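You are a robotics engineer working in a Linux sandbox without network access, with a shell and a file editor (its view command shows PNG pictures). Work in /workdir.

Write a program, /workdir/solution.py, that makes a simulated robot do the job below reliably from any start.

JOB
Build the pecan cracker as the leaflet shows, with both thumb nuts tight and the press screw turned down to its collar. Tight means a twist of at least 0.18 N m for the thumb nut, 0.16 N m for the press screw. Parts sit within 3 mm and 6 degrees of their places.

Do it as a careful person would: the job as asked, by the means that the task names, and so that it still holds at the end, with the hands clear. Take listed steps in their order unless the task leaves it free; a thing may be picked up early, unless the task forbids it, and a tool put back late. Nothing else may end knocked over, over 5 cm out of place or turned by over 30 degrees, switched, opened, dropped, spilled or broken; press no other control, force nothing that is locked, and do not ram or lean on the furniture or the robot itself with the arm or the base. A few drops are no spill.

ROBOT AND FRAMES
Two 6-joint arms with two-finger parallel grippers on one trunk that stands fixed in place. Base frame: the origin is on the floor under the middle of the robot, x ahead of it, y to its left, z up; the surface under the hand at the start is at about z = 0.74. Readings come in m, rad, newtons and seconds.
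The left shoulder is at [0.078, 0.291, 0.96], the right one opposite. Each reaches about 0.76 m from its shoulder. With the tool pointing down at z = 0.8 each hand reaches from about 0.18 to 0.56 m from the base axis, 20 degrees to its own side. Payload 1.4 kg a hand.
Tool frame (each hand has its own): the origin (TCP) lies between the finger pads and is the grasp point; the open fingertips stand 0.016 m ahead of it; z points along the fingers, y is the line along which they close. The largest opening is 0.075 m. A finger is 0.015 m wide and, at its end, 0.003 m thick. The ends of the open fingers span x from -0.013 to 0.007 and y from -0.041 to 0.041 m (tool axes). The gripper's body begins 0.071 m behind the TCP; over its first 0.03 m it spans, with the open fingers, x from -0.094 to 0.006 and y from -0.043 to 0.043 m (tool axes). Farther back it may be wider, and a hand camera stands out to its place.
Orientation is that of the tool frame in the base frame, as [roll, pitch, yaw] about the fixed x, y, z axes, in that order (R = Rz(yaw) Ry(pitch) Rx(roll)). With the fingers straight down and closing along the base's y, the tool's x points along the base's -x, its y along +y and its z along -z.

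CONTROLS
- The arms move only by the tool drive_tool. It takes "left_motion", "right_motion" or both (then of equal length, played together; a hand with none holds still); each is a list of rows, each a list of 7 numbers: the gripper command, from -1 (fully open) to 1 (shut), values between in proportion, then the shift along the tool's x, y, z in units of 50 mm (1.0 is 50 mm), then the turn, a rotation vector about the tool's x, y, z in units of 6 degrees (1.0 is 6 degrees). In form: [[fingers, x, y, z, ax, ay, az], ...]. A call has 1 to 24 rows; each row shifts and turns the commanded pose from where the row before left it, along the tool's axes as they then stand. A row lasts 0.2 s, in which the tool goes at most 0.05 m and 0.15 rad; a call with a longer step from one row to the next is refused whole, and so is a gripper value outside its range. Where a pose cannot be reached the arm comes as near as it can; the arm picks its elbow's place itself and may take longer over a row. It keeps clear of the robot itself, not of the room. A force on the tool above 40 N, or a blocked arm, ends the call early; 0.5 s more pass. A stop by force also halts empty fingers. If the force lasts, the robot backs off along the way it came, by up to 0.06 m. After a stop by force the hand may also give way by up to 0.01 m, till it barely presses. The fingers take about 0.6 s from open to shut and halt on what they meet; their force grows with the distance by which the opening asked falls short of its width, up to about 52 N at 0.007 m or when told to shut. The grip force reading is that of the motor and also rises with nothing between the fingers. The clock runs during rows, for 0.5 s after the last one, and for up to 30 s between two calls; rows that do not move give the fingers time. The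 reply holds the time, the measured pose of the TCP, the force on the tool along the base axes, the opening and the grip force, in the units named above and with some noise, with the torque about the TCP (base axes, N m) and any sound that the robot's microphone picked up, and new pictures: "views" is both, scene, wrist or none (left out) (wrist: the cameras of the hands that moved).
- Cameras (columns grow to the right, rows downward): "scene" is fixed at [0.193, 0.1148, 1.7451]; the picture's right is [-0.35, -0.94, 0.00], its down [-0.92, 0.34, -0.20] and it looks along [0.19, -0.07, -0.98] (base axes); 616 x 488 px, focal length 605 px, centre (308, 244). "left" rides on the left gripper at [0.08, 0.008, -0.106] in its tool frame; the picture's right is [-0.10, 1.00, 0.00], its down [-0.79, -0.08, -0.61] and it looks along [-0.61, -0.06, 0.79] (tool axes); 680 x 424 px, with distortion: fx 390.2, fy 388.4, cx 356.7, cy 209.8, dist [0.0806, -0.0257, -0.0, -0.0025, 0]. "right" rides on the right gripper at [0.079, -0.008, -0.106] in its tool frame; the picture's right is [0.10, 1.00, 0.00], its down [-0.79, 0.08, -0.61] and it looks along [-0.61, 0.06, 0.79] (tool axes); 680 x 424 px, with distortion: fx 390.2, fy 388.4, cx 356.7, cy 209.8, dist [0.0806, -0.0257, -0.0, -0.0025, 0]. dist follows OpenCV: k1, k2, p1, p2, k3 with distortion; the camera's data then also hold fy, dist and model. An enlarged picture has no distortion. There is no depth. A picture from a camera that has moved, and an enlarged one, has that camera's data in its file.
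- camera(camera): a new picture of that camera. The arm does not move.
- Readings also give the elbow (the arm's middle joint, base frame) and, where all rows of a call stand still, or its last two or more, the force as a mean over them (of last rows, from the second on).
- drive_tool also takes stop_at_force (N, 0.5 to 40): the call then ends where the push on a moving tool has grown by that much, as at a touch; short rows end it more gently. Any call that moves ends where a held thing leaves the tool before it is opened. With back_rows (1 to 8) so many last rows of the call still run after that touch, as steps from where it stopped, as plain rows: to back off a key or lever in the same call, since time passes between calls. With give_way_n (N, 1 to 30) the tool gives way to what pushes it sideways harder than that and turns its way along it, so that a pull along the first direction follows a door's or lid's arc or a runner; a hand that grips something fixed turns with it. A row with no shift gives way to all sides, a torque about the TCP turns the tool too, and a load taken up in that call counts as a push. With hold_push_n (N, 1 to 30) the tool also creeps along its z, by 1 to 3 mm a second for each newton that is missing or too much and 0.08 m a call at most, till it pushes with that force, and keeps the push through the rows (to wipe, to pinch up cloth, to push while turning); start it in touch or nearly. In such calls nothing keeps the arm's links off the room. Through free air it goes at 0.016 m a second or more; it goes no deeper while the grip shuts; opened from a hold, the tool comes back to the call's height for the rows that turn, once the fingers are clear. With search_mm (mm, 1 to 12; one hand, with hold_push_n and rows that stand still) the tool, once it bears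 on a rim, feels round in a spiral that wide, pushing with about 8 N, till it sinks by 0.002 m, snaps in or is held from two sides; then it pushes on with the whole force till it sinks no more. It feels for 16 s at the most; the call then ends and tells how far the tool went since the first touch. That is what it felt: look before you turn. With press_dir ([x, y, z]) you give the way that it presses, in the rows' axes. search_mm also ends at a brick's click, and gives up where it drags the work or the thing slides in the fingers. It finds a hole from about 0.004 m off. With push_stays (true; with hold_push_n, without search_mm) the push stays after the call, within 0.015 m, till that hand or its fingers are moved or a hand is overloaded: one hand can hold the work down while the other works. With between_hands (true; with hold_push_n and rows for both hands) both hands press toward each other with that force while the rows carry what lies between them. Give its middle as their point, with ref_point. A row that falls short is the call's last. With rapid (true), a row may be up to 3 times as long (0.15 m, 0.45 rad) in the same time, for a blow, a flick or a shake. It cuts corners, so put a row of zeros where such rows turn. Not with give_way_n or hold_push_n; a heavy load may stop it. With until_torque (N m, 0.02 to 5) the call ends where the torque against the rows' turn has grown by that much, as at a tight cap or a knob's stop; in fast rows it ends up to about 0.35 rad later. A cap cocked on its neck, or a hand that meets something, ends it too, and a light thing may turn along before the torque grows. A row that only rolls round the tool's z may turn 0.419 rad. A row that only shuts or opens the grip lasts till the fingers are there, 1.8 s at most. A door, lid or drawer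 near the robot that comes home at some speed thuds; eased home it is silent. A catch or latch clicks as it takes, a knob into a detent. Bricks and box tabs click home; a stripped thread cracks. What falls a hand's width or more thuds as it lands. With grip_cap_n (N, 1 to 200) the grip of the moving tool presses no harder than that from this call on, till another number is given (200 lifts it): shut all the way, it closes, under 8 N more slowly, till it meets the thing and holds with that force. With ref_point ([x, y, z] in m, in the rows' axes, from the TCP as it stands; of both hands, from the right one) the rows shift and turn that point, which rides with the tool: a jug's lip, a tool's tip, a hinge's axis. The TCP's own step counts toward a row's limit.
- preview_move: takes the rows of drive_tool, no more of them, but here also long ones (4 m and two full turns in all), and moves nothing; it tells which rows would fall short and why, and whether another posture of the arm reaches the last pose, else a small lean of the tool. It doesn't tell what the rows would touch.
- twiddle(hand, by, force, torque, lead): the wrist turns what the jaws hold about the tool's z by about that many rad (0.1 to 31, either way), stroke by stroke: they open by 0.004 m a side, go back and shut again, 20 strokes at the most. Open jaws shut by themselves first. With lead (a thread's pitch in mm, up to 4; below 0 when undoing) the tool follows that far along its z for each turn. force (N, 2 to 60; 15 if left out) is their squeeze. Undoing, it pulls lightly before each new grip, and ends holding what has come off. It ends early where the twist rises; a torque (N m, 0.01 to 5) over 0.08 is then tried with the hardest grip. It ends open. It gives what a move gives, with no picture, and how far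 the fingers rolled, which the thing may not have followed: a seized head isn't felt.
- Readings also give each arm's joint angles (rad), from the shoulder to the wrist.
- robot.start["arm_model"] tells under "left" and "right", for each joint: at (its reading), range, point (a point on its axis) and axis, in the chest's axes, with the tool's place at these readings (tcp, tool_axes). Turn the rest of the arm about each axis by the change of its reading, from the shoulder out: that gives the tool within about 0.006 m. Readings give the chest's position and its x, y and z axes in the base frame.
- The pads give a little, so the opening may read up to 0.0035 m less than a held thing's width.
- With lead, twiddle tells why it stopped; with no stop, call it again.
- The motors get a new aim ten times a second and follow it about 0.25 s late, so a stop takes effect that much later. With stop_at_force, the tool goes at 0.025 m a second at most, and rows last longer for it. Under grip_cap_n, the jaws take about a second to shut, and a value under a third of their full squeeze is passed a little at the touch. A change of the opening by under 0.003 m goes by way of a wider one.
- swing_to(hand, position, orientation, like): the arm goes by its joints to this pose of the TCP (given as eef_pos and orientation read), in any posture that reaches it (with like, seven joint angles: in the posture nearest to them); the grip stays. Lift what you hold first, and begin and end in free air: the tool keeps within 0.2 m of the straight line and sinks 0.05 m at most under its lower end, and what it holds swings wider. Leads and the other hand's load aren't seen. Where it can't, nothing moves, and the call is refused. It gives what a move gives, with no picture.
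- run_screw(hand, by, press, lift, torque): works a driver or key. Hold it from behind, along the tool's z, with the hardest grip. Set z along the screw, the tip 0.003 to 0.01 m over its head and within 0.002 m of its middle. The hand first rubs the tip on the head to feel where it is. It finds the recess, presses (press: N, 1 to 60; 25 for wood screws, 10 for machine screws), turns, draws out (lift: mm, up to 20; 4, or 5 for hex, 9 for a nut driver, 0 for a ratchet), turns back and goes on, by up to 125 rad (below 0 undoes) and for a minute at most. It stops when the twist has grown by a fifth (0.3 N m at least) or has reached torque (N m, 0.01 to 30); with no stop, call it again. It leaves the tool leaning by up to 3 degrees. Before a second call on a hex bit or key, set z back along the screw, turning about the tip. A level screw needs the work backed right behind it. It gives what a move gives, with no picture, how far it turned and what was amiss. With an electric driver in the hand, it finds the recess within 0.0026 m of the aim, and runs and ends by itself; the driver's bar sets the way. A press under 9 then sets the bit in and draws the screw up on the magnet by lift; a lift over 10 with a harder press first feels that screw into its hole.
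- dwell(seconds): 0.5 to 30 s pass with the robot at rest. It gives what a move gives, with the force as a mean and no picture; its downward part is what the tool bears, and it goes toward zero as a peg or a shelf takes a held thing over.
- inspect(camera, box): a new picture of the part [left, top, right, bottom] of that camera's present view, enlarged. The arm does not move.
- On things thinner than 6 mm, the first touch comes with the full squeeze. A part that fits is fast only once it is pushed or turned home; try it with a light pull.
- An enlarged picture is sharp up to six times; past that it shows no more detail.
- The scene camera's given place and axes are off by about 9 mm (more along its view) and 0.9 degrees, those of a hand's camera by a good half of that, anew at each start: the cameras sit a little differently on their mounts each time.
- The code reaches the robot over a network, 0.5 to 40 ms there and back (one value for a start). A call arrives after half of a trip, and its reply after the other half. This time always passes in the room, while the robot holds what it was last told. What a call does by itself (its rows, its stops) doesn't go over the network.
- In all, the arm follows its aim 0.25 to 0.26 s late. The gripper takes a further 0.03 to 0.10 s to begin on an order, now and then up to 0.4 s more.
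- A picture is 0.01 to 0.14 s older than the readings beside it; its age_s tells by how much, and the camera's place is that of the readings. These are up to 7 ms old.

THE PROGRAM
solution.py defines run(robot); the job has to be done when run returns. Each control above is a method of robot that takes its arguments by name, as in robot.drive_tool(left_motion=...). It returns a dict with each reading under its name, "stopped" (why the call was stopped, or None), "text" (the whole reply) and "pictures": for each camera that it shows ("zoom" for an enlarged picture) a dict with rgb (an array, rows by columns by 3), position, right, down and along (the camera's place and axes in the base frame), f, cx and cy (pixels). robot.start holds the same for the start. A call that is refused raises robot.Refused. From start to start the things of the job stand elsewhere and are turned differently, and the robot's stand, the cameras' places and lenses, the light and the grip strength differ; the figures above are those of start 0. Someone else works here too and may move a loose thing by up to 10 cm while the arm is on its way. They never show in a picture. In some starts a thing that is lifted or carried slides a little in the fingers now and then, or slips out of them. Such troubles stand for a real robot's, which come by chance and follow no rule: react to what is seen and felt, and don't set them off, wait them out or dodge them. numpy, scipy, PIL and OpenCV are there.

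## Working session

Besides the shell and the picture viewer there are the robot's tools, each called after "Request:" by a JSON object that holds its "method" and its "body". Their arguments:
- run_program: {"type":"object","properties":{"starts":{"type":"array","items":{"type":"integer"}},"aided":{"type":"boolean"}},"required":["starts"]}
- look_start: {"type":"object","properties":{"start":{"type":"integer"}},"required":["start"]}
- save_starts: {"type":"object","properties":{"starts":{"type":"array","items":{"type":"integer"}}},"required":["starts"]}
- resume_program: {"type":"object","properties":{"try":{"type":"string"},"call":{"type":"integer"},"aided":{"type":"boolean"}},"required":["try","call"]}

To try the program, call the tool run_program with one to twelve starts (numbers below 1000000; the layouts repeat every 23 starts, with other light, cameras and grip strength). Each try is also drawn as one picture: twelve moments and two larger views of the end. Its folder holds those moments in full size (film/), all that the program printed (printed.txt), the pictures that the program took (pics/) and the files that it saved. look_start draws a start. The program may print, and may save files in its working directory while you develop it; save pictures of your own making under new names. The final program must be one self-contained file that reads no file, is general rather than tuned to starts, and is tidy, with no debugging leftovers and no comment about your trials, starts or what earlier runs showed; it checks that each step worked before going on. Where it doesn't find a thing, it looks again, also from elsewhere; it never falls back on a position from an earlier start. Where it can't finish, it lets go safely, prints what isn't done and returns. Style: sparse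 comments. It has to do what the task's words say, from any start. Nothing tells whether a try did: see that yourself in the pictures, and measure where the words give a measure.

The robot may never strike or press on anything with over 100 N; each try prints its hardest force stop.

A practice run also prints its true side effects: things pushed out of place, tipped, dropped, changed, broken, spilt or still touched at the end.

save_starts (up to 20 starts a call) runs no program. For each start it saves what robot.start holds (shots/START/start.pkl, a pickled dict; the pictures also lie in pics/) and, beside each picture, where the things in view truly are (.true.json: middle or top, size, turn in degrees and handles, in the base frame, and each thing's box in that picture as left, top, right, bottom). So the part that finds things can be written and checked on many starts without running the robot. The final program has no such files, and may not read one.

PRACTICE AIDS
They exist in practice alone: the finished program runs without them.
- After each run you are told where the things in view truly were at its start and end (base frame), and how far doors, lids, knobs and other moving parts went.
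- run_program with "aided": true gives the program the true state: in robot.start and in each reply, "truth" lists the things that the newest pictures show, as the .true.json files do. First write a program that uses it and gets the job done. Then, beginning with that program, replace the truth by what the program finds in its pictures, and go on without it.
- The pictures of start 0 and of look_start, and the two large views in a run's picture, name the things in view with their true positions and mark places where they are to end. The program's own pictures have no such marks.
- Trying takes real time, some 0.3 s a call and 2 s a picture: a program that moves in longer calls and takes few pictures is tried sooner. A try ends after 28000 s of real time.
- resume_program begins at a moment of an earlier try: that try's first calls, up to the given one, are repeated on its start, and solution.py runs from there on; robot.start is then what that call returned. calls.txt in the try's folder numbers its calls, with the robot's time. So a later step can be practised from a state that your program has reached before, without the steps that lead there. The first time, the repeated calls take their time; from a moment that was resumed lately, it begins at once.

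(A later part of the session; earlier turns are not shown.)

```bash
cd /workdir/dev; cat a_math.py b_view.py
```

```text
"""Builds the pecan cracker: anvil cup, bridge, two thumb nuts, press screw."""
import functools
import itertools
import math
from dataclasses import dataclass

import cv2
import numpy as np
from scipy.spatial.transform import Rotation

rad = np.radians
norm = np.linalg.norm
UP = np.array([0.0, 0.0, 1.0])
DOWN = np.diag([-1.0, 1.0, -1.0])


class Trouble(Exception):
    """A step did not come out as it should."""
    WEIGHT = 1


class Lost(Trouble):
    """A search of the whole table found nothing."""
    WEIGHT = 3


# ---------------------------------------------------------------- rigid motions

def rot(v):
    x, y, z = v
    a = math.sqrt(x * x + y * y + z * z)
    K = np.array([[0, -z, y], [z, 0, -x], [-y, x, 0.0]])
    if a < 1e-9:
        return np.eye(3) + K
    return np.eye(3) + math.sin(a) / a * K + (1 - math.cos(a)) / a ** 2 * K @ K


def rotvec(R):
    return Rotation.from_matrix(R).as_rotvec()


def rz(a):
    return rot([0, 0, a])


def rigid(R=np.eye(3), p=(0, 0, 0)):
    T = np.eye(4)
    T[:3, :3], T[:3, 3] = R, p
    return T


def shift(x=0.0, y=0.0, z=0.0):
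    return rigid(p=(x, y, z))


def inv(T):
    return rigid(T[:3, :3].T, -T[:3, :3].T @ T[:3, 3])


def apply(T, X):
    return np.asarray(X, float) @ T[:3, :3].T + T[:3, 3]


def twist(x):
    return rigid(rot(x[3:]), x[:3])


def untwist(T):
    return np.r_[T[:3, 3], rotvec(T[:3, :3])]


def gap(A, B):
    """Shift and turn that lead from pose B to pose A, in the room's axes."""
    return np.r_[A[:3, 3] - B[:3, 3], rotvec(A[:3, :3] @ B[:3, :3].T)]


def wrap(a, period=2 * np.pi):
    return (a + period / 2) % period - period / 2


def yaw_of(T):
    return math.atan2(T[1, 0], T[0, 0])


def tilt_of(T):
    return math.acos(np.clip(T[2, 2], -1, 1))


def upright(T):
    return rigid(rz(yaw_of(T)), T[:3, 3])


def heading_of(tool):
    return math.atan2(-tool[1, 0], -tool[0, 0])


def spun(T, pivot, by):
    """T turned about the upright line through a point."""
    return rigid(rz(by), pivot - rz(by) @ pivot) @ T


def hand_axes(heading, pitch=0.0, side=0.0):
    """Fingers down, the camera facing `heading`; pitch swings the fingers that way."""
    return rz(heading) @ rot([0, -pitch, 0]) @ rot([side, 0, 0]) @ DOWN


class Chain:
    """Kinematics of one arm, from the model that the robot gives."""
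    JOINTS = [0, 1, 3, 4, 5, 6]
    SQUARE = np.array([0, 0, np.pi / 2, 0, np.pi / 2, 0])

    def __init__(self, model, chest):
        pick = self.JOINTS
        self.at = np.array(model['at'])[pick]
        self.limits = np.array(model['range'])[pick]
        self.points = apply(chest, np.array(model['point'])[pick])
        axes = np.array(model['axis'])[pick] @ chest[:3, :3].T
        self.axes = axes / norm(axes, axis=1, keepdims=True)
        u, _, v = np.linalg.svd(np.array(model['tool_axes']).T)
        self.tool = chest @ rigid(u @ v, model['tcp'])
        self.square = tool, axes, points = self.frames(self.SQUARE)
        self.wrist = apply(inv(tool), points[5] + axes[5] * (axes[5] @ (points[4] - points[5])))

    def frames(self, q):
        R, t = np.eye(3), np.zeros(3)
        axes, points = np.empty((6, 3)), np.empty((6, 3))
        for i in range(6):
            axes[i], points[i] = R @ self.axes[i], R @ self.points[i] + t
            R = R @ rot(self.axes[i] * (q[i] - self.at[i]))
            t = points[i] - R @ self.points[i]
        return rigid(R, t) @ self.tool, axes, points

    def fk(self, q):
        return self.frames(q)[0]

    def jacobian(self, q, point=None):
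        T, axes, points = self.frames(q)
        return np.vstack([np.cross(axes, (T[:3, 3] if point is None else point) - points).T, axes.T])

    def ik(self, T, margin=0.0):
        """The elbow-up joint angles for a tool pose, or None."""
        tool, axes, points = self.square
        foot = points[0]
        wrist = apply(T, self.wrist) - foot
        bearing = math.atan2(wrist[1], wrist[0])
        R = rz(-bearing) @ T[:3, :3] @ tool[:3, :3].T
        pitch, side, spin = math.atan2(-R[2, 0], R[0, 0]), math.asin(np.clip(R[1, 0], -1, 1)), math.atan2(-R[1, 2], R[1, 1])
        shoulder, elbow, knuckle, middle = (complex(p[0] - foot[0], p[2] - foot[2])
                                            for p in (*points[1:4], apply(tool, self.wrist)))
        upper, fore = elbow - shoulder, knuckle - elbow
        span = complex(norm(wrist[:2]), wrist[2]) - (middle - knuckle) * np.exp(-1j * pitch) - shoulder
        bend = (abs(span) ** 2 + abs(upper) ** 2 - abs(fore) ** 2) / (2 * abs(span) * abs(upper))
        if abs(bend) > 0.998:
            return None
        first = span / abs(span) * abs(upper) * np.exp(1j * math.acos(bend))
        a, b = -np.angle(first / upper), -np.angle((span - first) / fore)
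        turns = [bearing * axes[0, 2], a, b - a, wrap(pitch - b), side * axes[4, 2], spin * axes[5, 0]]
        q = self.SQUARE + turns
        inside = (q > self.limits[:, 0] + margin) & (q < self.limits[:, 1] - margin)
        return q if inside.all() else None


# ---------------------------------------------------------------- pictures

RED, WARM, YELLOW, LIGHT, ANY = range(5)


def tints(rgb):
    """Three hues that do not change in shadow, and the brightness."""
    r, g, b = rgb[..., 0], rgb[..., 1], rgb[..., 2]
    total = r + g + b + 15
    return np.stack([(r - g) / total, (r - b) / total, (g - b) / total, 0.25 * np.log(total)], -1)


def disc(n):
    return cv2.getStructuringElement(cv2.MORPH_ELLIPSE, (n, n))


def grow(mask, n):
    return cv2.dilate(mask.astype(np.uint8), disc(n)) > 0


def closed(mask, n):
    return ~grow(~grow(mask, n), n)


def opened(mask, n):
    return grow(~grow(~mask, n), n)


class View:
    """One picture with its lens; `stated` is the camera's pose as the robot reads it."""

    def __init__(self, picture):
        self.img = picture['rgb'].astype(np.float32)
        self.h, self.w = self.img.shape[:2]
        self.f = np.array([picture['f'], picture.get('fy', picture['f'])])
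        self.c = np.array([picture['cx'], picture['cy']]) - 0.5
        self.dist = np.array(picture.get('dist', np.zeros(5)), float)
        u, _, v = np.linalg.svd(np.array([picture['right'], picture['down'], picture['along']]).T)
        self.stated = rigid(u @ v, picture['position'])
        self.blockers = []

    def project(self, X):
        X = np.asarray(X, float)
        z = np.maximum(X[..., 2], 1e-3)
        x, y = X[..., 0] / z, X[..., 1] / z
        k1, k2, p1, p2, _ = self.dist
        r = np.minimum(x * x + y * y, 1.8)
        k = 1 + k1 * r + k2 * r * r
        return np.stack([x * k + 2 * p1 * x * y + p2 * (r + 2 * x * x),
                         y * k + p1 * (r + 2 * y * y) + 2 * p2 * x * y], -1) * self.f + self.c

    def rays(self, uv):
        uv = np.asarray(uv, float)
        X = np.concatenate([(uv - self.c) / self.f, np.ones(uv.shape[:-1] + (1,))], -1)
        for _ in range(6):
            X[..., :2] += (uv - self.project(X)) / self.f
        return X

    def inside(self, uv, border=3):
        return np.all((uv >= border) & (uv <= np.array([self.w, self.h]) - 1 - border), -1)

    def grid(self, corner=(0, 0), size=None, step=1):
        w, h = (self.w, self.h) if size is None else size
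        return np.stack(np.meshgrid(np.arange(0, w, step), np.arange(0, h, step)), -1) + corner

    def hidden(self, grid, pad, depth=1.0):
        """The pixels of a grid that are covered by blockers nearer than a depth."""
        coarse = grid[::4, ::4] + 1.5
        X, mask = depth * self.rays(coarse).reshape(-1, 3), np.zeros(coarse.shape[:2], np.uint8)
        for shape, pose in self.blockers:
            for solid in shape.solids:
                mask |= crosses(apply(inv(pose), X), inv(pose)[:3, 3], solid, pad).reshape(mask.shape)
        return cv2.resize(mask, grid.shape[1::-1], interpolation=cv2.INTER_NEAREST) > 0

    def sample(self, uv, img=None):
        uv = uv.astype(np.float32)
        return cv2.remap(self.img if img is None else img, uv[..., 0], uv[..., 1],
                         cv2.INTER_LINEAR, borderMode=cv2.BORDER_REPLICATE)


# ---------------------------------------------------------------- shapes of the parts

def arc(centre, r, n, start=0.0, end=2 * np.pi):
    a = start + (end - start) * (np.arange(n) + 0.5) / n
    out = np.c_[np.cos(a), np.sin(a), np.zeros(n)]
    return np.asarray(centre) + np.reshape(r, (-1, 1)) * out, out


def segment(a, b, n):
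    return np.asarray(a) + np.outer((np.arange(n) + 0.5) / n, np.subtract(b, a))


class Outline:
    """Points on the edges that a shape shows to an eye, with the colour step to expect outward."""

    def __init__(self, eye, fine):
        self.eye, self.fine, self.rows = eye, fine, []

    def add(self, X, out, along, kind, sign, weight=1.0, side=0):
        X = np.asarray(X, float)
        out = np.broadcast_to(out, X.shape)
        facing = np.sum((self.eye - X) * out, 1) - 0.005
        rows = np.c_[X, out, np.broadcast_to(along, X.shape), np.tile([kind, sign, weight], (len(X), 1))]
        self.rows.append(rows[side * facing >= 0])

    def level(self, X, out, kind, sign, weight=1.0, side=0):
        """A level edge; `side` keeps only its near (1) or its far half (-1), as it is for an eye above it."""
        self.add(X, out, np.cross(UP, out), kind, sign, weight, side * np.sign(self.eye[2] - X[:, 2]))

    def ring(self, centre, r, n, *how, **more):
        self.level(*arc(centre, r, n), *how, **more)

    def lobed(self, r, swell, lobes, ends, n, *how):
        """The silhouette of an upright prism with a wavy rim; its two ends have a height and a rounding."""
        a = 2 * np.pi * (np.arange(n) + 0.5) / n
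        r, slope = r + swell * np.cos(lobes * a), -lobes * swell * np.sin(lobes * a)
        X, radial = arc(np.zeros(3), r, n)
        out = radial * r[:, None] - np.cross(UP, radial) * slope[:, None]
        out /= norm(out, axis=1, keepdims=True)
        for (z, rounding), end in zip(ends, (-1, 1)):
            sight = (self.eye - X - z * UP) / norm(self.eye - X - z * UP, axis=1, keepdims=True)
            facing, side = np.sum(sight * out, 1), -end * np.sign(self.eye[2] - z)
            clear = (side * facing > -0.03) & (side * np.sum(sight * radial, 1) > -0.03)
            tangent = np.arctan2(np.abs(facing), np.abs(sight[:, 2]))[:, None]
            rim = X + z * UP + rounding * (radial * (np.cos(tangent) - 1) - end * UP * (1 - np.sin(tangent)))
            self.level(rim[clear], out[clear], *how)
        if norm(self.eye[:2]) > abs(self.eye[2]):
            (z0, a), (z1, b) = ends
            across = (X - self.eye) @ np.cross(UP, self.eye) / ((X - self.eye)[:, :2] @ self.eye[:2])
            for k in (across.argmin(), across.argmax()):
                self.add(segment(X[k] + (z0 + a) * UP, X[k] + (z1 - b) * UP, n // 8), radial[k], UP, *how)

    def flanks(self, centre, r, z0, z1, n, *how):
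        d = self.eye[:2] - centre[:2]
        if norm(d) > 2 * r:
            for s in (-1, 1):
                out = rz(math.atan2(d[1], d[0]) + s * math.acos(r / norm(d)))[:, 0]
                foot = np.r_[centre[:2], 0] + r * out
                self.add(segment(foot + z0 * UP, foot + z1 * UP, n), out, UP, *how)

    def rectangle(self, a, b, corner, z, n, *how, **more):
        for s in (-1, 1):
            self.level(segment([corner - a, s * b, z], [a - corner, s * b, z], n), [0, s, 0], *how, **more)
            self.level(segment([s * a, corner - b, z], [s * a, b - corner, z], max(6, int(n * b / a))),
                       [s, 0, 0], *how, **more)
        for k, (sx, sy) in enumerate([(1, 1), (-1, 1), (-1, -1), (1, -1)] if corner else []):
            self.level(*arc([sx * (a - corner), sy * (b - corner), z], corner, 6, k * np.pi / 2, (k + 1) * np.pi / 2),
                       *how, **more)


def box(a, b, z0, z1, x=0.0):
    return np.array([[1, 0, 0, x + a], [-1, 0, 0, a - x], [0, 1, 0, b], [0, -1, 0, b], [0, 0, 1, z1], [0, 0, -1, -z0]]), None


def can(r, z0, z1, x=0.0):
    return np.array([[0, 0, 1, z1], [0, 0, -1, -z0]]), (x, r)


def crosses(X, eye, solid, pad):
    """Which lines from X to the eye pass through a solid: half spaces, and for a can an upright tube."""
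    planes, tube = solid
    d = eye - X
    rate = d @ planes[:, :3].T
    t = (planes[:, 3] + pad - X @ planes[:, :3].T) / np.where(np.abs(rate) < 1e-9, 1e-9, rate)
    t0, t1 = np.where(rate <= -1e-9, t, 0).max(1).clip(0), np.where(rate > -1e-9, t, 1).min(1).clip(None, 1)
    if tube is None:
        return t1 > t0
    o = X[:, :2] - [tube[0], 0]
    t = np.clip(-np.sum(o * d[:, :2], 1) / (np.sum(d[:, :2] ** 2, 1) + 1e-12), t0, t1)
    return (t1 > t0) & (norm(o + t[:, None] * d[:, :2], axis=1) < tube[1] + pad)


def distance(X, solid):
    """About how far points lie outside a solid."""
    planes, tube = solid
    out = X @ planes[:, :3].T - planes[:, 3]
    if tube is not None:
        out = np.c_[out, np.hypot(X[:, 0] - tube[0], X[:, 1]) - tube[1]]
    return norm(out.clip(0), axis=1) + out.max(1).clip(None, 0)


@functools.lru_cache(None)
def corners(shape):
    points = []
    for planes, tube in shape.solids:
        for z in (planes[-2, 3], -planes[-1, 3]):
            points += (list(arc([tube[0], 0, z], tube[1], 16)[0]) if tube else
                       list(itertools.product(np.linspace(planes[0, 3], -planes[1, 3], 7), planes[2:4, 3] * [1, -1], [z])))
    return np.array(points)


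def lowest(shape, pose):
    return apply(pose, corners(shape))[:, 2].min()


def highest(shape, pose):
    return apply(pose, corners(shape))[:, 2].max()


def waist(shape, pose):
    return apply(pose, shape.WAIST * UP)


def resting(shape, R, spot):
    """The pose with axes R in which a part rests on a level, with its waist over a spot."""
    T = rigid(R, spot - R @ UP * shape.WAIST)
    return shift(z=spot[2] - lowest(shape, T)) @ T


class Fingers:
    """The gripper as its own camera sees it, in the tool's frame."""
    END = 0.016

    def __init__(self, width):
        self.solids = [box(0.05, 0.046, -0.1, -0.059, -0.043)]
        for s in (-1, 1):
            plate = [[1, 0, 0, 0.0065], [0, -s, 0, -width / 2],
                     [0, 0.95 * s, 0.3, 0.95 * width / 2 + 0.0085], [0, 0, -1, 0.06]]
            self.solids += [(np.array(plate + [[0, 0, 1, self.END], [-0.69, 0, 0.72, 0.0165]]), None),
                            (np.array(plate + [[0, 0, 1, -0.005], [-0.47, 0, 0.88, 0.007]]), None)]

    @staticmethod
    def tips(width):
        return np.array([[0.006, s * (width / 2 + 0.0017), 0.0155] for s in (-1, 1)])


class Base:
    name, radius, height, period, TURNS = 'base', 0.1, 0.117, np.pi, (1, 1)
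    WAIST, PLATE, POST, SHOULDER = 0.016, 0.018, 0.06, 0.0905
    solids = [box(0.09, 0.04, 0, 0.016)] + [
        solid for x in (-POST, POST) for solid in (can(0.0075, 0.018, 0.0905, x), can(0.004, 0.09, 0.1165, x))]

    @staticmethod
    def outline(o):
        o.rectangle(0.0945, 0.0435, 0.016, 0.0161, 36, RED, -1, side=-1)
        for x in (-Base.POST, Base.POST):
< truncated lines 399-454 >
...ANY, 0, side=1)
            o.ring(0.0241 * UP, 0.008, 28, ANY, 0, 0.7)


class Bush:
    solids = Bridge.solids[1:]


class Nut:
    name, radius, height, period, TURNS = 'thumb nut', 0.014, 0.017, np.pi / 12, (1, 5)
    WAIST, HOLD, WIDTH, OPEN = 0.01, 0.004, 0.0265, 0.046
    TOUCH, REST, HOME, LEAD = 0.117, 0.1135, 0.1065, 0.00125
    LIES = [(0, 1), (90, 12), (180, 1)]
    solids = [can(0.0132, 0.0038, 0.016), can(0.009, 0, 0.0038)]

    @staticmethod
    def outline(o):
        o.lobed(0.01365, 0.00035, 24, [(0.0038, 0), (0.0161, 0)], 144, YELLOW, -1)
        o.ring(0.017 * UP, 0.00435, 28, ANY, 0, 0.5)
        if o.eye[2] < 0.5 * norm(o.eye[:2]):
            o.ring(np.zeros(3), 0.009, 48, ANY, 0)
            o.ring(np.zeros(3), 0.0053, 28, ANY, 0)
            o.ring(0.0038 * UP, 0.0124, 48, ANY, 0, 0.5)
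            o.flanks(np.zeros(3), 0.009, 0.0003, 0.0035, 4, ANY, 0)
        if o.fine:
            o.ring(0.017 * UP, 0.0124, 48, ANY, 0, 0.5)


class Screw:
    name, radius, height, period, TURNS = 'press screw', 0.0235, 0.075, np.pi / 3, (3, 6)
    WAIST, HOLD, WIDTH, OPEN = 0.065, 0.058, 0.045, 0.072
    TOUCH, REST, HOME, LEAD = 0.1155, 0.089, 0.0795, 0.0015
    COLLAR, LIES = 0.036, [(0, 1), (74, 12), (87, 12), (180, 1)]
    solids = [can(0.0205, 0.058, 0.072), can(0.011, COLLAR, 0.058), can(0.005, 0, COLLAR)]

    @staticmethod
    def outline(o):
        o.lobed(0.022, 0.00147, 6, [(0.0577, 0.0012), (0.0741, 0.0039)], 96, LIGHT, 1)
        if o.fine:
            o.flanks(np.zeros(3), 0.0049, 0.002, 0.026, 12, ANY, 0, 0.7)
            o.ring(0.0017 * UP, 0.0049, 16, ANY, 0, 0.5, side=1)
            for z in (Screw.COLLAR, 0.0402):
                o.ring(z * UP, 0.0108, 32, ANY, 0, 0.5, side=1)


class Block:
    """A wooden block that is only in the way; it is known by the hole in its top."""
    name, radius, height = 'block', 0.05, 0.04
    WAIST, CORNERS = height, 0.012
    solids = [can(0.036 + CORNERS, 0, height)]


class Edges:
    """The edge points of a shape that an eye sees past some blockers, all in the shape's frame."""

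    def __init__(self, shape, eye, fine, blockers=()):
        outline = Outline(eye, fine)
        shape.outline(outline)
        r = np.vstack(outline.rows)
        for other, pose, pad in [(shape, np.eye(4), -0.0005)] + [(*blocker, 0.001) for blocker in blockers]:
            back = inv(pose)
            for solid in other.solids:
                r = r[~crosses(apply(back, r[:, :3]), apply(back, eye), solid, pad)]
        self.X, self.out, self.along = r[:, :3], r[:, 3:6], r[:, 6:9]
        self.kind, self.sign, self.weight = r[:, 9].astype(int), r[:, 10], r[:, 11]

    def in_picture(self, view, M):
        P, R = apply(M, self.X), M[:3, :3]
        uv = view.project(P)
        t = view.project(P + 1e-4 * self.along @ R.T) - uv
        t /= norm(t, axis=1, keepdims=True) + 1e-12
        n = np.c_[t[:, 1], -t[:, 0]]
        n *= np.sign(np.sum(n * (view.project(P + 1e-4 * self.out @ R.T) - uv), 1))[:, None]
        return uv, n, t, view.inside(uv) & (P[:, 2] > 0.02)

    def seek(self, view, uv, n, t, reach):
        """How far along each normal the picture's edge lies, and how strong it is."""
        step = max(0.5, reach / 14)
        k, g = int(np.ceil(reach / step)), max(1, round(1 / step))
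        s = np.arange(-k - g, k + g + 1) * step
        line = uv[:, None] + s[None, :, None] * n[:, None]
        c = sum(view.sample(line + a * t[:, None]) for a in (-1.5, 0, 1.5)) / 3
        F, s, i = tints(c), s[g:-g], np.arange(len(uv))
        sharp = norm(c[:, 2 * g:] - c[:, :-2 * g], axis=2) / (c.sum(2).mean(1, keepdims=True) + 15)
        signed = (F[:, 2 * g:] - F[:, :-2 * g])[i, :, np.minimum(self.kind, LIGHT)] * self.sign[:, None]
        v = np.where((self.kind == ANY)[:, None], sharp, signed)
        peak = np.zeros(v.shape, bool)
        peak[:, 1:-1] = (v[:, 1:-1] >= v[:, :-2]) & (v[:, 1:-1] > v[:, 2:])
        j = np.clip(np.argmax(np.where(peak, v * np.exp(-(s / reach) ** 2), 0), 1), 1, len(s) - 2)
        a, b, c = v[i, j - 1], v[i, j], v[i, j + 1]
        off = s[j] + step * np.clip(0.5 * (a - c) / np.minimum(a - 2 * b + c, -1e-9), -0.5, 0.5)
        return off, np.where(peak[i, j], b, 0)


class Fit:
    """Lays a shape's edges on a picture. M is its pose in the camera's frame."""

    def __init__(self, view, M, shape, spread, reaches, prior=None):
        self.spread, self.prior = spread, M if prior is None else prior
        stiff = np.diag(1 / np.square(spread))
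        for reach in reaches:
            near = [(other, inv(M) @ pose) for other, pose in view.blockers]
            edges = Edges(shape, inv(M)[:3, 3], reach <= 3, near)
            if len(edges.X) < 6:
                self.M, self.score, self.seen, self.info = M, 0.0, 0, np.zeros((6, 6))
                return
            uv, n, t, ok = edges.in_picture(view, M)
            off, strength = edges.seek(view, uv, n, t, reach)
            found, target = ok & (strength > 0.012), uv + off[:, None] * n
            trust, c = found * edges.weight * np.clip(strength / 0.04, 0, 1), max(0.5, reach / 4)
            for power in (1, 1, 2, 2):
                P = apply(M, edges.X)
                uv = view.project(P)
                miss = np.sum((target - uv) * n, 1)
                pull = np.stack([np.sum((view.project(P + 1e-5 * a) - uv) * n, 1) / 1e-5 for a in M[:3, :3].T], 1)
                J = np.c_[pull, np.cross(edges.X, pull)]
                w = trust / (1 + (miss / c) ** 2) ** power / (2 * c) ** 2
                self.info = J.T @ (J * w[:, None])
                M = M @ twist(np.linalg.solve(self.info + stiff, J.T @ (w * miss) - stiff @ untwist(inv(self.prior) @ M)))
        hit = found & (np.abs(miss) < max(1, 0.00025 * view.f[0] / norm(M[:3, 3])))
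        self.M, self.seen = M, int(ok.sum())
        self.score = hit.sum() / max(self.seen, 1)

    def merit(self):
        """The score, lessened where few edge points show."""
        return self.score * min(self.seen / 45, 1)

    def evidence(self):
        """Edge points that are there, less those that are missing."""
        return self.seen * (2 * self.score - 1)


def slide(view, M, shape, span, blur):
    """Slides a shape over the picture to where its edges fit best."""
    edges = Edges(shape, inv(M)[:3, 3], False)
    uv, n, _, _ = edges.in_picture(view, M)
    steps, margin = np.arange(-span, span + 1, blur), span + 3 * blur
    corner, end = np.clip([uv.min(0) - margin, uv.max(0) + margin], 0, [view.w - 8, view.h - 8]).astype(int)
    grid = view.grid(corner, end - corner + 8)
    F, clear = cv2.GaussianBlur(tints(view.sample(grid)), (0, 0), blur), ~view.hidden(grid, 0, M[2, 3])[..., None]
    slopes = [np.pad(cv2.Sobel(F, -1, *d, scale=blur / 8) * clear, ((1, 1), (1, 1), (0, 0))) for d in ((1, 0), (0, 1))]
    moves = np.stack(np.meshgrid(steps, steps), -1).reshape(-1, 1, 2)
    at = np.clip(np.round(uv).astype(int) - corner + moves + 1, 0, end - corner + 9)
    gx, gy = (g[at[..., 1], at[..., 0], np.minimum(edges.kind, LIGHT)] for g in slopes)
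    score = np.clip((gx * n[:, 0] + gy * n[:, 1]) * edges.sign, 0, 0.04) @ edges.weight
    a, b = view.rays(uv.mean(0) + [(0, 0), moves[np.argmax(score), 0]])
    return rigid(rot(np.cross(a, b) / norm(a) / norm(b))) @ M


def match(view, shape, M, spread, reaches, span=0.0, prior=None, turns=1):
    """The best fit of one shape; with a span (in m) it is first slid over its level."""
    spread, fits = np.r_[spread[:5], spread[5] if shape.period else 0.001], []
    for k in range(turns):
        turn = rigid(rz(shape.period * k / turns))
        start = M @ turn
        if span:
            centre = apply(start, shape.height / 2 * UP)
            pixels = int(np.clip(span * view.f[0] / centre[2], 8, 90))
            slid = apply(slide(view, start, shape, pixels, 2 + pixels // 50), shape.height / 2 * UP)
            start = shift(*slid * (centre @ view.stated[2, :3]) / (slid @ view.stated[2, :3]) - centre) @ start
        fits.append(Fit(view, start, shape, spread, reaches, None if prior is None else prior @ turn))
    return max(fits, key=Fit.merit)


def refine(zoom, rough):
    """The best close fit, given some rough ones. A middling one is tried again from beside it."""
    best = {}
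    for x, y in ((0, 0), (0, 1), (0, -1), (1, 0), (-1, 0)):
        for shape, fit in rough:
            start = shift(0.003 * x, 0.003 * y) @ fit.M
            fit = match(zoom, shape, start, fit.spread, (12, 8, 5, 3, 3), 0, fit.prior, shape.TURNS[1])
            best[shape] = max(fit, best.get(shape, fit), key=Fit.evidence)
        shape = max(best, key=lambda s: best[s].merit())
        if not 0.25 < best[shape].score < 0.75:
            break
    return shape, best[shape]


def in_line(eye, point, z):
    return eye + (point - eye) * (z - eye[2]) / (point[2] - eye[2])


def lies(shape, kinds, eye, point, yaw, level):
    """The poses in which a part may rest on a level so that an eye sees its waist in line with a point."""
    for tilt, ways in kinds:
        for way in yaw + np.arange(ways) * 2 * np.pi / ways:
            pose = resting(shape, rz(way) @ rot([rad(tilt), 0, 0]), level * UP)
            yield shift(*in_line(eye, point, waist(shape, pose)[2]) - waist(shape, pose)) @ pose


def blobs(mask, wood, seen, share=0.55):
    """The pixels of each patch of a mask that has wood for most of its surroundings."""
    count, labels, stats, _ = cv2.connectedComponentsWithStats(mask.astype(np.uint8))
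    for k in range(1, count):
        x, y, w, h, area = stats[k]
        if area >= 10:
            n = 2 * int(np.clip(0.15 * math.sqrt(area), 2, 10)) + 1
            left, top = max(x - 2 * n, 0), max(y - 2 * n, 0)
            at = slice(top, y + h + 2 * n), slice(left, x + w + 2 * n)
            patch = labels[at] == k
            around = grow(patch, 2 * n + 1) & ~grow(patch, n) & seen[at]
            if np.sum(around & wood[at]) > share * around.sum():
                yield np.argwhere(patch)[:, ::-1] + [left, top]


class Colours:
    """Sorts a picture's pixels by how they differ from the table's wood."""

    def __init__(self, view, camera, table):
        self.view, self.camera, self.table = view, camera, table
        F, self.seen = tints(cv2.GaussianBlur(view.img, (0, 0), 0.7)), ~view.hidden(view.grid(), 0.003)
        X = self.ground(view.grid(step=4), 0)
        near = (np.abs(X[..., 0] - 0.42) < 0.22) & (np.abs(X[..., 1] - 0.1) < 0.4)
        sample = F[::4, ::4][near & self.seen[::4, ::4] & (F[::4, ::4, YELLOW] > 0.05) & (F[::4, ::4, LIGHT] > 1.35)]
        if len(sample) < 100:
            sample, self.seen = F[0], np.zeros_like(self.seen)
        usual = np.median(sample, 0)
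        red, _, yellow, light = np.moveaxis(F - usual, -1, 0)
        grey = F[..., WARM] < 0.6 * usual[WARM]
        self.paint = (red > 0.11) & (yellow < 0.01) & self.seen
        glint = (red < -0.035) & (light > 0.03) & (F[..., YELLOW] > 0.05)
        self.brass = ((yellow > 0.075) & (light > -0.3) | glint) & self.seen
        self.dark = (light < -0.08) & grey & self.seen
        self.pit = (light < cv2.medianBlur((100 + 100 * light).astype(np.uint8), 41) / 100 - 1.14) & self.seen
        self.pale = (light > -0.08) & (F[..., WARM] < 0.4 * usual[WARM]) & self.seen
        self.wood = ~grey & (light > -0.25) & ~self.paint & self.seen

    def ground(self, uv, z):
        rays, eye = self.view.rays(uv) @ self.camera[:3, :3].T, self.camera[:3, 3]
        return eye + rays * ((self.table + z - eye[2]) / np.minimum(rays[..., 2:], -0.05))

    def at(self, mask, X):
        """The mask's values at points of the room."""
        P = apply(inv(self.camera), X)
        uv = self.view.project(P)
        u, v = np.moveaxis(np.clip(uv, 0, [self.view.w - 1, self.view.h - 1]).astype(int), -1, 0)
        return mask[v, u] & self.view.inside(uv) & (P[..., 2] > 0.05)

    def sized(self, uv, z):
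        """The foot and the radius of a round thing that shows these pixels at a height."""
        place = self.ground(uv.mean(0), z)
        P = apply(inv(self.camera), place)
        return place - z * UP, math.sqrt(len(uv) / np.pi * P[2] / norm(P)) * P[2] / self.view.f[0]

    def suspects(self, strays=()):
        """Where the picture has the colours of a part: the shapes that it may be, and a first guess of the pose.
        Strays may also lie on the cracker."""
        found, brass = [], closed(self.brass, 5)
        for uv in blobs(closed(self.paint | self.brass, 9), self.wood, self.seen):
            if self.sized(uv, 0.016)[1] > 0.022 and self.paint[uv[:, 1], uv[:, 0]].mean() > 0.4:
                middle, sides, angle = cv2.minAreaRect(self.ground(uv[::3], 0.016)[:, :2].astype(np.float32))
                yaw = rad(angle) + np.pi / 2 * (sides[1] > sides[0])
                found.append(([Base] if min(sides) > 0.065 else [Bridge], rigid(rz(yaw), (*middle, self.table))))
                brass[uv[:, 1], uv[:, 0]] &= min(sides) > 0.05
        plain = self.wood & ~grow(self.paint | self.brass | self.dark & ~self.pit, 5)
        for mask, shapes, z, least, most in (
                (brass, [Cup, Nut] + [Bridge] * (Bridge in strays), 0.011, 0.0095, 0.022),
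                (opened(closed(self.dark, 5), 7), [Screw], 0.066, 0.012, 0.03),
                (self.pit, [Block], 0.04, 0.0038, 0.0068)):
            around, share, length = (plain, 0.95, 0.85) if Block in shapes else (self.wood, 0.55, 1.25)
            if set(shapes) & set(strays):
                around, least, most = self.wood | self.paint, 0.75 * least, 1.6 * most
            for uv in blobs(mask, around, self.seen, share):
                place, radius = self.sized(uv, z)
                if least < radius < most and norm(uv - uv.mean(0), axis=1).max() < length * math.sqrt(len(uv)):
                    found.append((shapes, shift(*place)))
        return [(shapes, T) for shapes, T in found if 0.16 < T[0, 3] < 0.78 and abs(T[1, 3]) < 0.58]


def fingertips(views, expected):
    """The pixels of the fingertips, from pictures with different backgrounds."""
    img, tips = np.percentile([v.img[..., 0] for v in views], 75, axis=0).astype(np.float32), []
    for u, v in expected.astype(int):
        window = img[v - 50:v + 70, u - 60:u + 60]
        dark = cv2.morphologyEx((window < 0.55 * np.percentile(window, 80)).astype(np.uint8), cv2.MORPH_OPEN, disc(3))
        labels = cv2.connectedComponents(dark)[1]
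        ys, xs = np.nonzero(labels == 1 + np.argmax(np.bincount(labels[-10:].ravel(), minlength=2)[1:]))
        if not len(ys):
            return None
        x, y = int(xs[ys < ys.min() + 3].mean() + u - 60), int(ys.min() + v - 50)
        patch = cv2.resize(cv2.getRectSubPix(img, (25, 21), (x, y + 2)), None, fx=8, fy=8, interpolation=cv2.INTER_CUBIC)
        ys, xs = np.nonzero(patch <= (np.median(patch[:40]) + np.percentile(patch, 3)) / 2)
        tips.append([(xs[ys < ys.min() + 24].mean() + 0.5) / 8 - 12.5 + x, ys.min() / 8 - 8.5 + y])
    return np.array(tips)
```

```bash
cd /workdir/dev; sed -n 232,297p b_view.py; cat c_arm.py
```

```text
        solid for x in (-POST, POST) for solid in (can(0.0075, 0.018, 0.0905, x), can(0.004, 0.09, 0.1165, x))]

    @staticmethod
    def outline(o):
        o.rectangle(0.0945, 0.0435, 0.016, 0.0161, 36, RED, -1, side=-1)
        for x in (-Base.POST, Base.POST):
            c = np.array([x, 0, 0])
            o.ring(c + Base.SHOULDER * UP, 0.0074, 24, WARM, 1)
            o.flanks(c, 0.0038, 0.107, 0.115, 6, WARM, 1)
            o.ring(c + Base.height * UP, 0.003, 14, WARM, 1, side=-1)
            if o.fine:
                o.flanks(c, 0.0074, 0.025, 0.087, 12, ANY, 0, 0.5)
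                o.ring(c + 0.0182 * UP, 0.0074, 14, ANY, 0, 0.5, side=1)
        if o.fine:
            o.ring(0.025 * UP, 0.021, 48, LIGHT, -1, 0.7)
            o.ring(0.025 * UP, 0.0159, 40, LIGHT, 1, 0.7)


# For each loose part: WAIST is the height of its middle and HOLD that of the fingertips on it; WIDTH and OPEN are
# gripper openings; TOUCH, REST and HOME are its heights over the table when it first meets the cracker, when it has
# slid on and when it is home. LIES are the tilts in which it may come to rest, each with a number of directions;
# on the cracker it may also lean.
LEANS = [(30, 8), (150, 8)]


class Cup:
    name, radius, height, period, TURNS = 'anvil cup', 0.014, 0.026, 0, (1, 1)
    WAIST, HOLD, WIDTH, OPEN = 0.013, 0.014, 0.027, 0.046
    TOUCH, REST, HOME, LEAD = 0.025, 0.018, 0.018, 0
    LIES = [(0, 1), (90, 12), (180, 1)]
    solids = [can(0.014, 0, 0.0255)]

    @staticmethod
    def outline(o):
        rounding = 0.0009 * (1 - math.tan(math.atan2(norm(o.eye[:2]), abs(o.eye[2])) / 2)) + 0.00003
        o.ring((0.026 - rounding) * UP, 0.014, 48, YELLOW, -1, side=-1)
        o.ring(rounding * UP, 0.014, 48, YELLOW, -1, side=1)
        o.flanks(np.zeros(3), 0.014, 0.002, 0.024, 12, YELLOW, -1)
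        if o.fine:
            o.ring(0.026 * UP, 0.0111, 48, ANY, 0)


class Bridge:
    name, radius, height, period, TURNS = 'bridge', 0.078, 0.024, np.pi, (1, 1)
    WAIST, HOLD, WIDTH, OPEN = 0.012, 0.0175, 0.0283, 0.046
    TOUCH, REST, HOME, LEAD = 0.1165, 0.0905, 0.0905, 0
    BAR, LIES = 0.016, [(0, 11), (90, 18), (180, 11)]
    solids = [box(0.077, 0.015, 0, BAR), can(0.014, BAR, 0.024)]

    @staticmethod
    def outline(o):
        o.rectangle(0.077, 0.01485, 0, Bridge.BAR, 36, RED, -1, side=-1)
        o.rectangle(0.077, 0.01485, 0, 0.0003, 36, RED, -1, 0.5, side=1)
        o.ring(0.0241 * UP, 0.0146, 36, YELLOW, -1, side=-1)
        for x in (-Base.POST, Base.POST):
            o.ring([x, 0, Bridge.BAR], 0.0047, 20, LIGHT, 1)
        if o.eye[2] < 0:
            for x, r in ((-Base.POST, 0.0047), (0, 0.0075), (Base.POST, 0.0047)):
                o.ring([x, 0, 0], r, 20, ANY, 0)
        if o.fine:
            o.rectangle(0.077, 0.01485, 0, Bridge.BAR, 36, ANY, 0, 0.7, side=1)
            o.ring(0.0241 * UP, 0.0146, 36, ANY, 0, side=1)
            o.ring(0.0241 * UP, 0.008, 28, ANY, 0, 0.7)


class Bush:

# ---------------------------------------------------------------- what the pictures have told

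class Belief:
    """A Kalman filter for the errors of joints and camera mounts, and for the base's place."""
    FIRST = {'left': 0, 'right': 33, 'scene': 66}
    BASE, TABLE = slice(72, 75), 75
    FLEX = rad([0, 3, 1, 7, 7, 0])
    PLAY = rad([0.14, 0.04, 0.0, 0.0, 0.08, 0.06])
    SLACK = rad([0.07, 0.05, 0.05, 0.06, 0.06, 0.05])

    def __init__(self):
        arm = np.r_[[0.006] * 3, rad([0.7] * 3), rad([0.8, 1, 1, 2, 2, 3]), self.SLACK, self.SLACK, self.FLEX / 2,
                    0.002, 0.002, 0.003]
        self.doubt = np.r_[arm, arm, 0.009, 0.009, 0.015, rad([0.9] * 3), 0.02, 0.02, 0.15, 0.002]
        self.x, self.P = np.zeros(len(self.doubt)), np.diag(self.doubt ** 2)
        self.x[self.TABLE] = 0.74

    def part(self, camera, k, x=None):
        """Block k of a camera's errors: mount, joint offsets, gear play, passing slack, flex, root."""
        first = self.FIRST[camera] + 6 * k
        return (self.x if x is None else x)[first:first + 6]

    @property
    def table(self):
        return self.x[self.TABLE]

    def base(self, x=None):
        x = self.x if x is None else x
        bx, by, yaw = x[self.BASE]
        return rigid(rz(yaw), (bx, by, x[self.TABLE]))

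    def reset(self, at, values):
        self.x[at], self.P[at], self.P[:, at] = values, 0, 0
        self.P[at, at] = np.diag(self.doubt[at] ** 2)

    def forget(self, side):
        self.reset(slice(self.FIRST[side], self.FIRST[side] + 33), 0)

    def place_base(self, pose):
        """Forgets where the base was, and takes a rough new place that is turned the same way round."""
        yaw = self.x[self.BASE][2]
        self.reset(self.BASE, (*pose[:2, 3], yaw + wrap(yaw_of(pose) - yaw, np.pi)))

    def fade_slack(self, side, moved):
        first = self.FIRST[side] + 18
        at, keep = slice(first, first + 6), np.exp(-np.abs(moved) / rad(1.0))
        self.x[at] *= keep
        self.P[at] *= keep[:, None]
        self.P[:, at] *= keep
        self.P[at, at] += np.diag((1 - keep ** 2) * self.SLACK ** 2)

    def slopes(self, f, x):
        y = f(x)
        return y, np.stack([(f(x + 1e-6 * e) - y) / 1e-6 for e in np.eye(len(x))], 1)

    def spread(self, f):
        H = self.slopes(f, self.x)[1]
        return H @ self.P @ H.T

    def learn(self, residual, noise, gate=np.inf):
        """Takes in one observation, unless it is too surprising."""
        x = self.x
        for _ in range(3):
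            r, H = self.slopes(residual, x)
            r += H @ (self.x - x)
            S = H @ self.P @ H.T + noise
            K = np.linalg.solve(S, H @ self.P).T
            x, before = self.x - K @ r, x
            if np.abs(x - before).max() < 0.003:
                break
        if r @ np.linalg.solve(S, r) > gate:
            return False
        A = np.eye(len(x)) - K @ H
        self.x, self.P = x, A @ self.P @ A.T + K @ noise @ K.T
        return True


# ---------------------------------------------------------------- cameras and arms

class Eye:
    """The fixed camera over the table."""
    ERROR = 0.025

    def __init__(self, rig, side):
        self.rig, self.side, self.belief = rig, side, rig.belief
        self.mount = View(rig.first_picture(side)).stated

    def lens(self, x=None):
        return self.mount @ twist(self.belief.part(self.side, 0, x))

    def camera(self, x=None):
        return self.lens(x)

    def carried(self):
        return []

    def blockers(self, known):
        """What may hide things from this camera, in its frame; `known` are shapes placed in the room."""
        back = inv(self.camera())
        return [(shape, back @ pose) for shape, pose in [*known, *self.carried()]]

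    def view(self, known=()):
        view = View(self.rig.call('camera', camera=self.side)['pictures'][self.side])
        view.blockers = self.blockers(known)
        return view

    def zoom(self, view, shape, M):
        """An enlarged picture of a shape whose pose is given in the camera's frame."""
        point, radius = apply(M, shape.height / 2 * UP), max(1.3 * shape.radius + 0.006, 0.65 * shape.height)
        half = np.array([view.w / view.h, 1]) * np.clip(view.f[0] * radius / point[2], view.h / 11, view.h / 2.4)
        middle = np.clip(view.project(point), half, [view.w, view.h] - half)
        corners = [int(v) for v in np.r_[middle - half, middle + half]]
        zoom = View(self.rig.call('inspect', camera=self.side, box=corners)['pictures']['zoom'])
        zoom.blockers = view.blockers
        return zoom


class Arm(Eye):
    """One arm, steered by its true poses. It keeps track of the pose that the robot was told."""
    ERROR = 0.008
    OPENING, STRAIGHT = 0.075, 0.4
    FRICTION = rad([0.45, 1.55, 0.95, 0.8, 0.8, 0.8])
    LAG = np.array([-FRICTION, FRICTION]) - rad([0, 0.3, 0.13, 0, 0, 0])
    SCATTER = rad([0.12, 0.2, 0.3, 0.23, 0.12, 0.14])
    STIFFNESS = np.array([80, 80, 80, 10, 10, 10])
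    SUBSETS = [np.flatnonzero([k >> j & 1 for j in range(6)]) for k in range(1, 64)]

    def __init__(self, rig, side):
        super().__init__(rig, side)
        start = rig.reading
        self.chain = Chain(start['arm_model'][side], rigid(np.array(start['chest axes']).T, start['chest position']))
        self.shoulder = self.chain.points[0, :2]
        self.q, self.flank, self.grip = self.joints(), np.zeros(6), -1.0
        self.aim, self.load = self.chain.fk(self.q), self.levers(self.q)
        self.mount, self.lag, self.shove = inv(self.aim) @ self.mount, self.LAG.copy(), np.full((2, 6), 0.85)
        self.holds, self.hold, self.parked = None, np.eye(4), False

    def read(self, name):
        return self.rig.reading[f'{self.side}_{name}']

    @property
    def width(self):
        return self.read('gripper_width')

    def joints(self):
        """The joint readings, refined by the finer reading of the tool's place."""
        q = np.array(self.read('joint angles'))[Chain.JOINTS]
        T = rigid(Rotation.from_euler('xyz', self.read('orientation')).as_matrix(), self.read('eef_pos'))
        w = 1 / np.array([5e-5] * 3 + [4e-4] * 3)
        A = np.vstack([self.chain.jacobian(q) * w[:, None], np.eye(6) / 6e-4])
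        return q + np.linalg.lstsq(A, np.r_[gap(T, self.chain.fk(q)) * w, np.zeros(6)], rcond=None)[0]

    def update(self):
        q = self.joints()
        moved = np.where(np.abs(q - self.q) > rad(0.04), q - self.q, 0)
        self.q, self.flank = q, np.clip(self.flank + moved / rad(0.12), -1, 1)
        self.load = self.levers(q)
        self.belief.fade_slack(self.side, moved)

    def levers(self, q):
        """By how much the hand's weight has a longer lever on each joint than usual."""
        T, axes, points = self.chain.frames(q)
        d = apply(T, [-0.044, 0, -0.12]) - points
        return axes[:, 1] * d[:, 0] - axes[:, 0] * d[:, 1] - [0, 0.4, 0.3, 0.04, 0, 0]

    def offsets(self, levers, x=None):
        return self.belief.part(self.side, 1, x) + (Belief.FLEX + self.belief.part(self.side, 4, x)) * levers

    def true_joints(self, x=None):
        play, slack = (self.belief.part(self.side, k, x) for k in (2, 3))
        return self.q + self.offsets(self.load, x) - (Belief.PLAY + play) * self.flank + slack

    def pose(self, x=None):
        return shift(*self.belief.part(self.side, 5, x)[:3]) @ self.chain.fk(self.true_joints(x))

    def camera(self, x=None):
        return self.pose(x) @ self.lens(x)

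    def carried(self):
        return [(Fingers(self.width), self.pose())] + [(self.holds, self.pose() @ self.hold)] * bool(self.holds)

    def expected(self, q):
        """Where the tool would truly be at some joint readings."""
        return shift(*self.belief.part(self.side, 5)[:3]) @ self.chain.fk(q + self.offsets(self.levers(q)))

    def solve(self, T, margin=0.05):
        """The joint readings at which the tool is truly at T, or None."""
        q = self.chain.ik(shift(*-self.belief.part(self.side, 5)[:3]) @ T)
        if q is None:
            return None
        q = q - self.offsets(self.levers(q))
        low, high = self.chain.limits.T
        return q if np.all((q > low + margin) & (q < high - margin)) and q[2] > self.STRAIGHT + margin else None

    def row(self, step):
        return [float(v) for v in (self.grip, *step[:3] / 0.05, *step[3:] / rad(6))]

    def drive(self, rows, **options):
        return self.rig.call('drive_tool', **{f'{self.side}_motion': rows}, **options)

    def send(self, aims, **stops):
        """Plays joint aims, one row each where the step allows it. Tells whether they were played to the end."""
        rows, poses, T, self.parked = [], [], self.aim, False
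        for q in aims:
            whole = untwist(inv(T) @ self.chain.fk(q))
            n = math.ceil(max(norm(whole[:3]) / 0.049, norm(whole[3:]) / 0.149, 1e-6))
            for k in range(n):
                step = np.r_[rot(-whole[3:] * k / n) @ whole[:3], whole[3:]] / n
                T = T @ twist(step)
                rows.append(self.row(step))
                poses.append(T)
        for i in range(0, len(rows), 24):
            reply = self.drive(rows[i:i + 24], **stops)
            self.aim = poses[i:i + 24][-1]
            if reply['stopped'] or 'out of reach' in reply['text']:
                self.anchor()
                if 'left the tool' in reply['text']:
                    self.holds = None
                if reply['stopped'] and not (stops and 'torque' in reply['stopped']):
                    raise Trouble(f"the {self.side} arm was {reply['stopped']}")
                return False
        return True

    def passes(self, stations):
        """Whether the robot would let the arm go by these joint positions."""
        rows, T, q = [], self.aim, self.q
        for goal in stations:
            for s in np.arange(1, 9) / 8:
                U = self.chain.fk(self.ahead(q + (goal - q) * s, np.sign(goal - q)))
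                rows.append(self.row(untwist(inv(T) @ U)))
                T = U
            q = goal
        return 'every row is in reach' in self.rig.call('preview_move', **{f'{self.side}_motion': rows})['text']

    def anchor(self):
        """Tells the robot a known pose: the one at which the arm stands."""
        self.aim = self.chain.fk(self.ahead(self.q, 0))
        self.rig.call('swing_to', hand=self.side, position=self.aim[:3, 3].tolist(),
                      orientation=Rotation.from_matrix(self.aim[:3, :3]).as_euler('xyz').tolist())

    def strain(self, q):
        """The joints' friction relative to the usual; the shoulder's grows with the arm's reach."""
        return np.r_[1, norm(self.chain.fk(q)[:2, 3] - self.shoulder) / 0.4, 1, 1, 1, 1]

    def ahead(self, q, way):
        """The aims at which the joints reach q against friction, when they move in the given ways."""
        return q + self.strain(q) * (self.lag.mean(0) + way * (self.lag[1] - self.lag[0]) / 2)

    def follow(self, path, press=0.0, **stops):
        """Runs along joint positions, leading each joint by its friction and by the press that is wanted."""
        aims, behind, band = [], self.q, rad(0.15)
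        for q in path:
            behind = np.clip(behind, q - band, q + band)
            way, bend = (q - behind) / band, -press * self.chain.jacobian(q)[2] / self.STIFFNESS
            if not aims:
                aims.append(self.ahead(self.q, 0.6 * way) + bend)
            aims.append(self.ahead(q, way) + bend)
        return self.send(aims + aims[-1:], **stops)

    def trace(self, poses, press=0.0, **stops):
        path = [self.solve(T, 0.01) for T in poses]
        if any(q is None for q in path):
            raise Trouble(f'the way is out of reach of the {self.side} arm')
        return self.follow(path, press, **stops)

    def glide(self, goal, step=0.02, start=None, press=0.0):
        """Moves the tool in a straight line."""
        start = self.pose() if start is None else start
        way = gap(goal, start)
        n = math.ceil(max(norm(way[:3]) / step, norm(way[3:]) / min(0.12, 8 * step), 1))
        self.trace([rigid(rot(way[3:] * s) @ start[:3, :3], start[:3, 3] + way[:3] * s)
                    for s in np.arange(1, n + 1) / n], press)

    def route(self, *stations):
        """The joints' way from station to station, without sagging between them."""
        path = []
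        for start, goal in zip(stations, stations[1:]):
            n = math.ceil(np.abs((goal - start) / [0.08, 0.08, 0.1, 0.1, 0.1, 0.1]).max()) + 3
            low, high = (self.chain.fk(q)[2, 3] for q in (start, goal))
            for s in (1 - np.cos(np.pi * np.arange(1, n + 1) / n)) / 2:
                q = start + (goal - start) * s
                q[1] += max(low + (high - low) * s - self.chain.fk(q)[2, 3], 0) / self.chain.jacobian(q)[2, 1]
                path.append(q)
        return path

    def swing(self, *stations):
        """Moves through the stations, and learns the joints' friction from where it ends."""
        start, goal = (self.q, *stations)[-2:]
        if self.follow(self.route(self.q, *stations)):
            short = np.clip((goal - self.q) / self.strain(goal), -rad(0.5), rad(0.5))
            for j in np.flatnonzero(np.abs(goal - start) > rad(4)):
                self.lag[int(goal[j] > start[j]), j] += 0.2 * short[j]

    def nudge(self, change):
        """A small step of some joints; the aim shakes so that they do not stick."""
        way, q = np.sign(change), self.q
        which = (way > 0).astype(int), np.arange(6)
        push = way * self.shove[which]
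        shaken = [self.ahead(q + change, k * push) for k in (1.3, 0.7, 1.3, 0.7, 0.7)]
        if not self.send([self.ahead(q, 0.7 * push), *shaken]):
            return False
        moved = (self.q - q) * way
        more = 0.6 * (np.abs(change) - moved) / self.FRICTION + 0.1 * (moved < np.minimum(rad(0.1), np.abs(change) / 2))
        self.shove[which] = np.clip(self.shove[which] + np.clip(more, -0.3, 0.4), 0.4, 1.7)
        return True

    def settle(self, goal, point=(0, 0, 0), slack=(0.0005, 0.001, 0.012, 0.012), tries=8):
        """Brings a point of the tool to its place, within a slack across, in height, in tilt and in turn."""
        across, height, tilt, turn = slack
        self.shove += 0.2 * (0.85 - self.shove)
        for left in range(tries, -1, -1):
            here = self.pose() @ shift(*point)
            J = self.chain.jacobian(self.true_joints(), here[:3, 3])
            W = np.eye(6)
            W[:2, 2] = -J[:2, 1] / J[2, 1]
            W /= np.array([across, across, height, tilt, tilt, turn])[:, None]
            miss, J = W @ gap(goal @ shift(*point), here), W @ J
            if norm(miss) < 1.2 or not left:
                return norm(miss)
            options = []
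            for joints in self.SUBSETS:
                change = np.zeros(6)
                change[joints] = np.linalg.lstsq(J[:, joints], miss, rcond=None)[0]
                scatter = np.sum((J * self.SCATTER)[:, joints] ** 2)
                options.append((np.sum((miss - J @ change) ** 2) + 0.35 * scatter, change))
            cost, change = min(options, key=lambda o: o[0])
            if cost > 0.7 * miss @ miss:
                return norm(miss)
            taken_up = (Belief.PLAY + self.belief.part(self.side, 2)) * (np.sign(change) - self.flank)
            if not self.nudge(np.where(change != 0, change + taken_up, 0)):
                return norm(miss)

    def hover(self, goal, height):
        """The pose from which the shoulder alone lowers the tool to `goal`."""
        way = self.chain.jacobian(self.true_joints(), goal[:3, 3])[:, 1]
        way *= height / way[2]
        return rigid(rot(way[3:]) @ goal[:3, :3], goal[:3, 3] + way[:3])

    def sink(self, by):
        change = np.eye(6)[1] * -by / self.chain.jacobian(self.q)[2, 1]
        self.follow([self.q + change * s for s in np.arange(1, 6) / 5])

    def feel_way_in(self):
        """Lets the robot press down and feel round, for a part that has caught on an edge."""
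        self.anchor()
        self.drive([self.row(np.zeros(6))] * 4, hold_push_n=10, search_mm=3, press_dir=(-self.pose()[2, :3]).tolist())
        self.anchor()

    def fingers(self, width, force=200):
        self.grip = float(np.clip(1 - 2 * width / self.OPENING, -1, 1))
        reply = self.drive([self.row(np.zeros(6))] * (2 if width else 4), grip_cap_n=force)
        if reply['stopped'] or 'out of reach' in reply['text']:
            self.anchor()

    def learn_fingers(self, views):
        def expected(x=None):
            return views[0].project(apply(inv(self.lens(x)), Fingers.tips(self.width)))
        tips = fingertips(views, expected())
        return tips is not None and self.belief.learn(lambda x: (expected(x) - tips).ravel(), 0.4 * np.eye(4), 25)


class Rig:
    def __init__(self, robot):
        self.robot, self.reading, self.belief = robot, dict(robot.start), Belief()
        self.arms = {}
        self.scene = Eye(self, 'scene')
        self.arms = {side: Arm(self, side) for side in ('left', 'right')}

    def call(self, name, **arguments):
        reply = getattr(self.robot, name)(**arguments)
        self.reading.update(reply)
        for arm in self.arms.values():
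            arm.update()
        return reply

    def first_picture(self, camera):
        return self.robot.start['pictures'].get(camera) or self.call('camera', camera=camera)['pictures'][camera]
```

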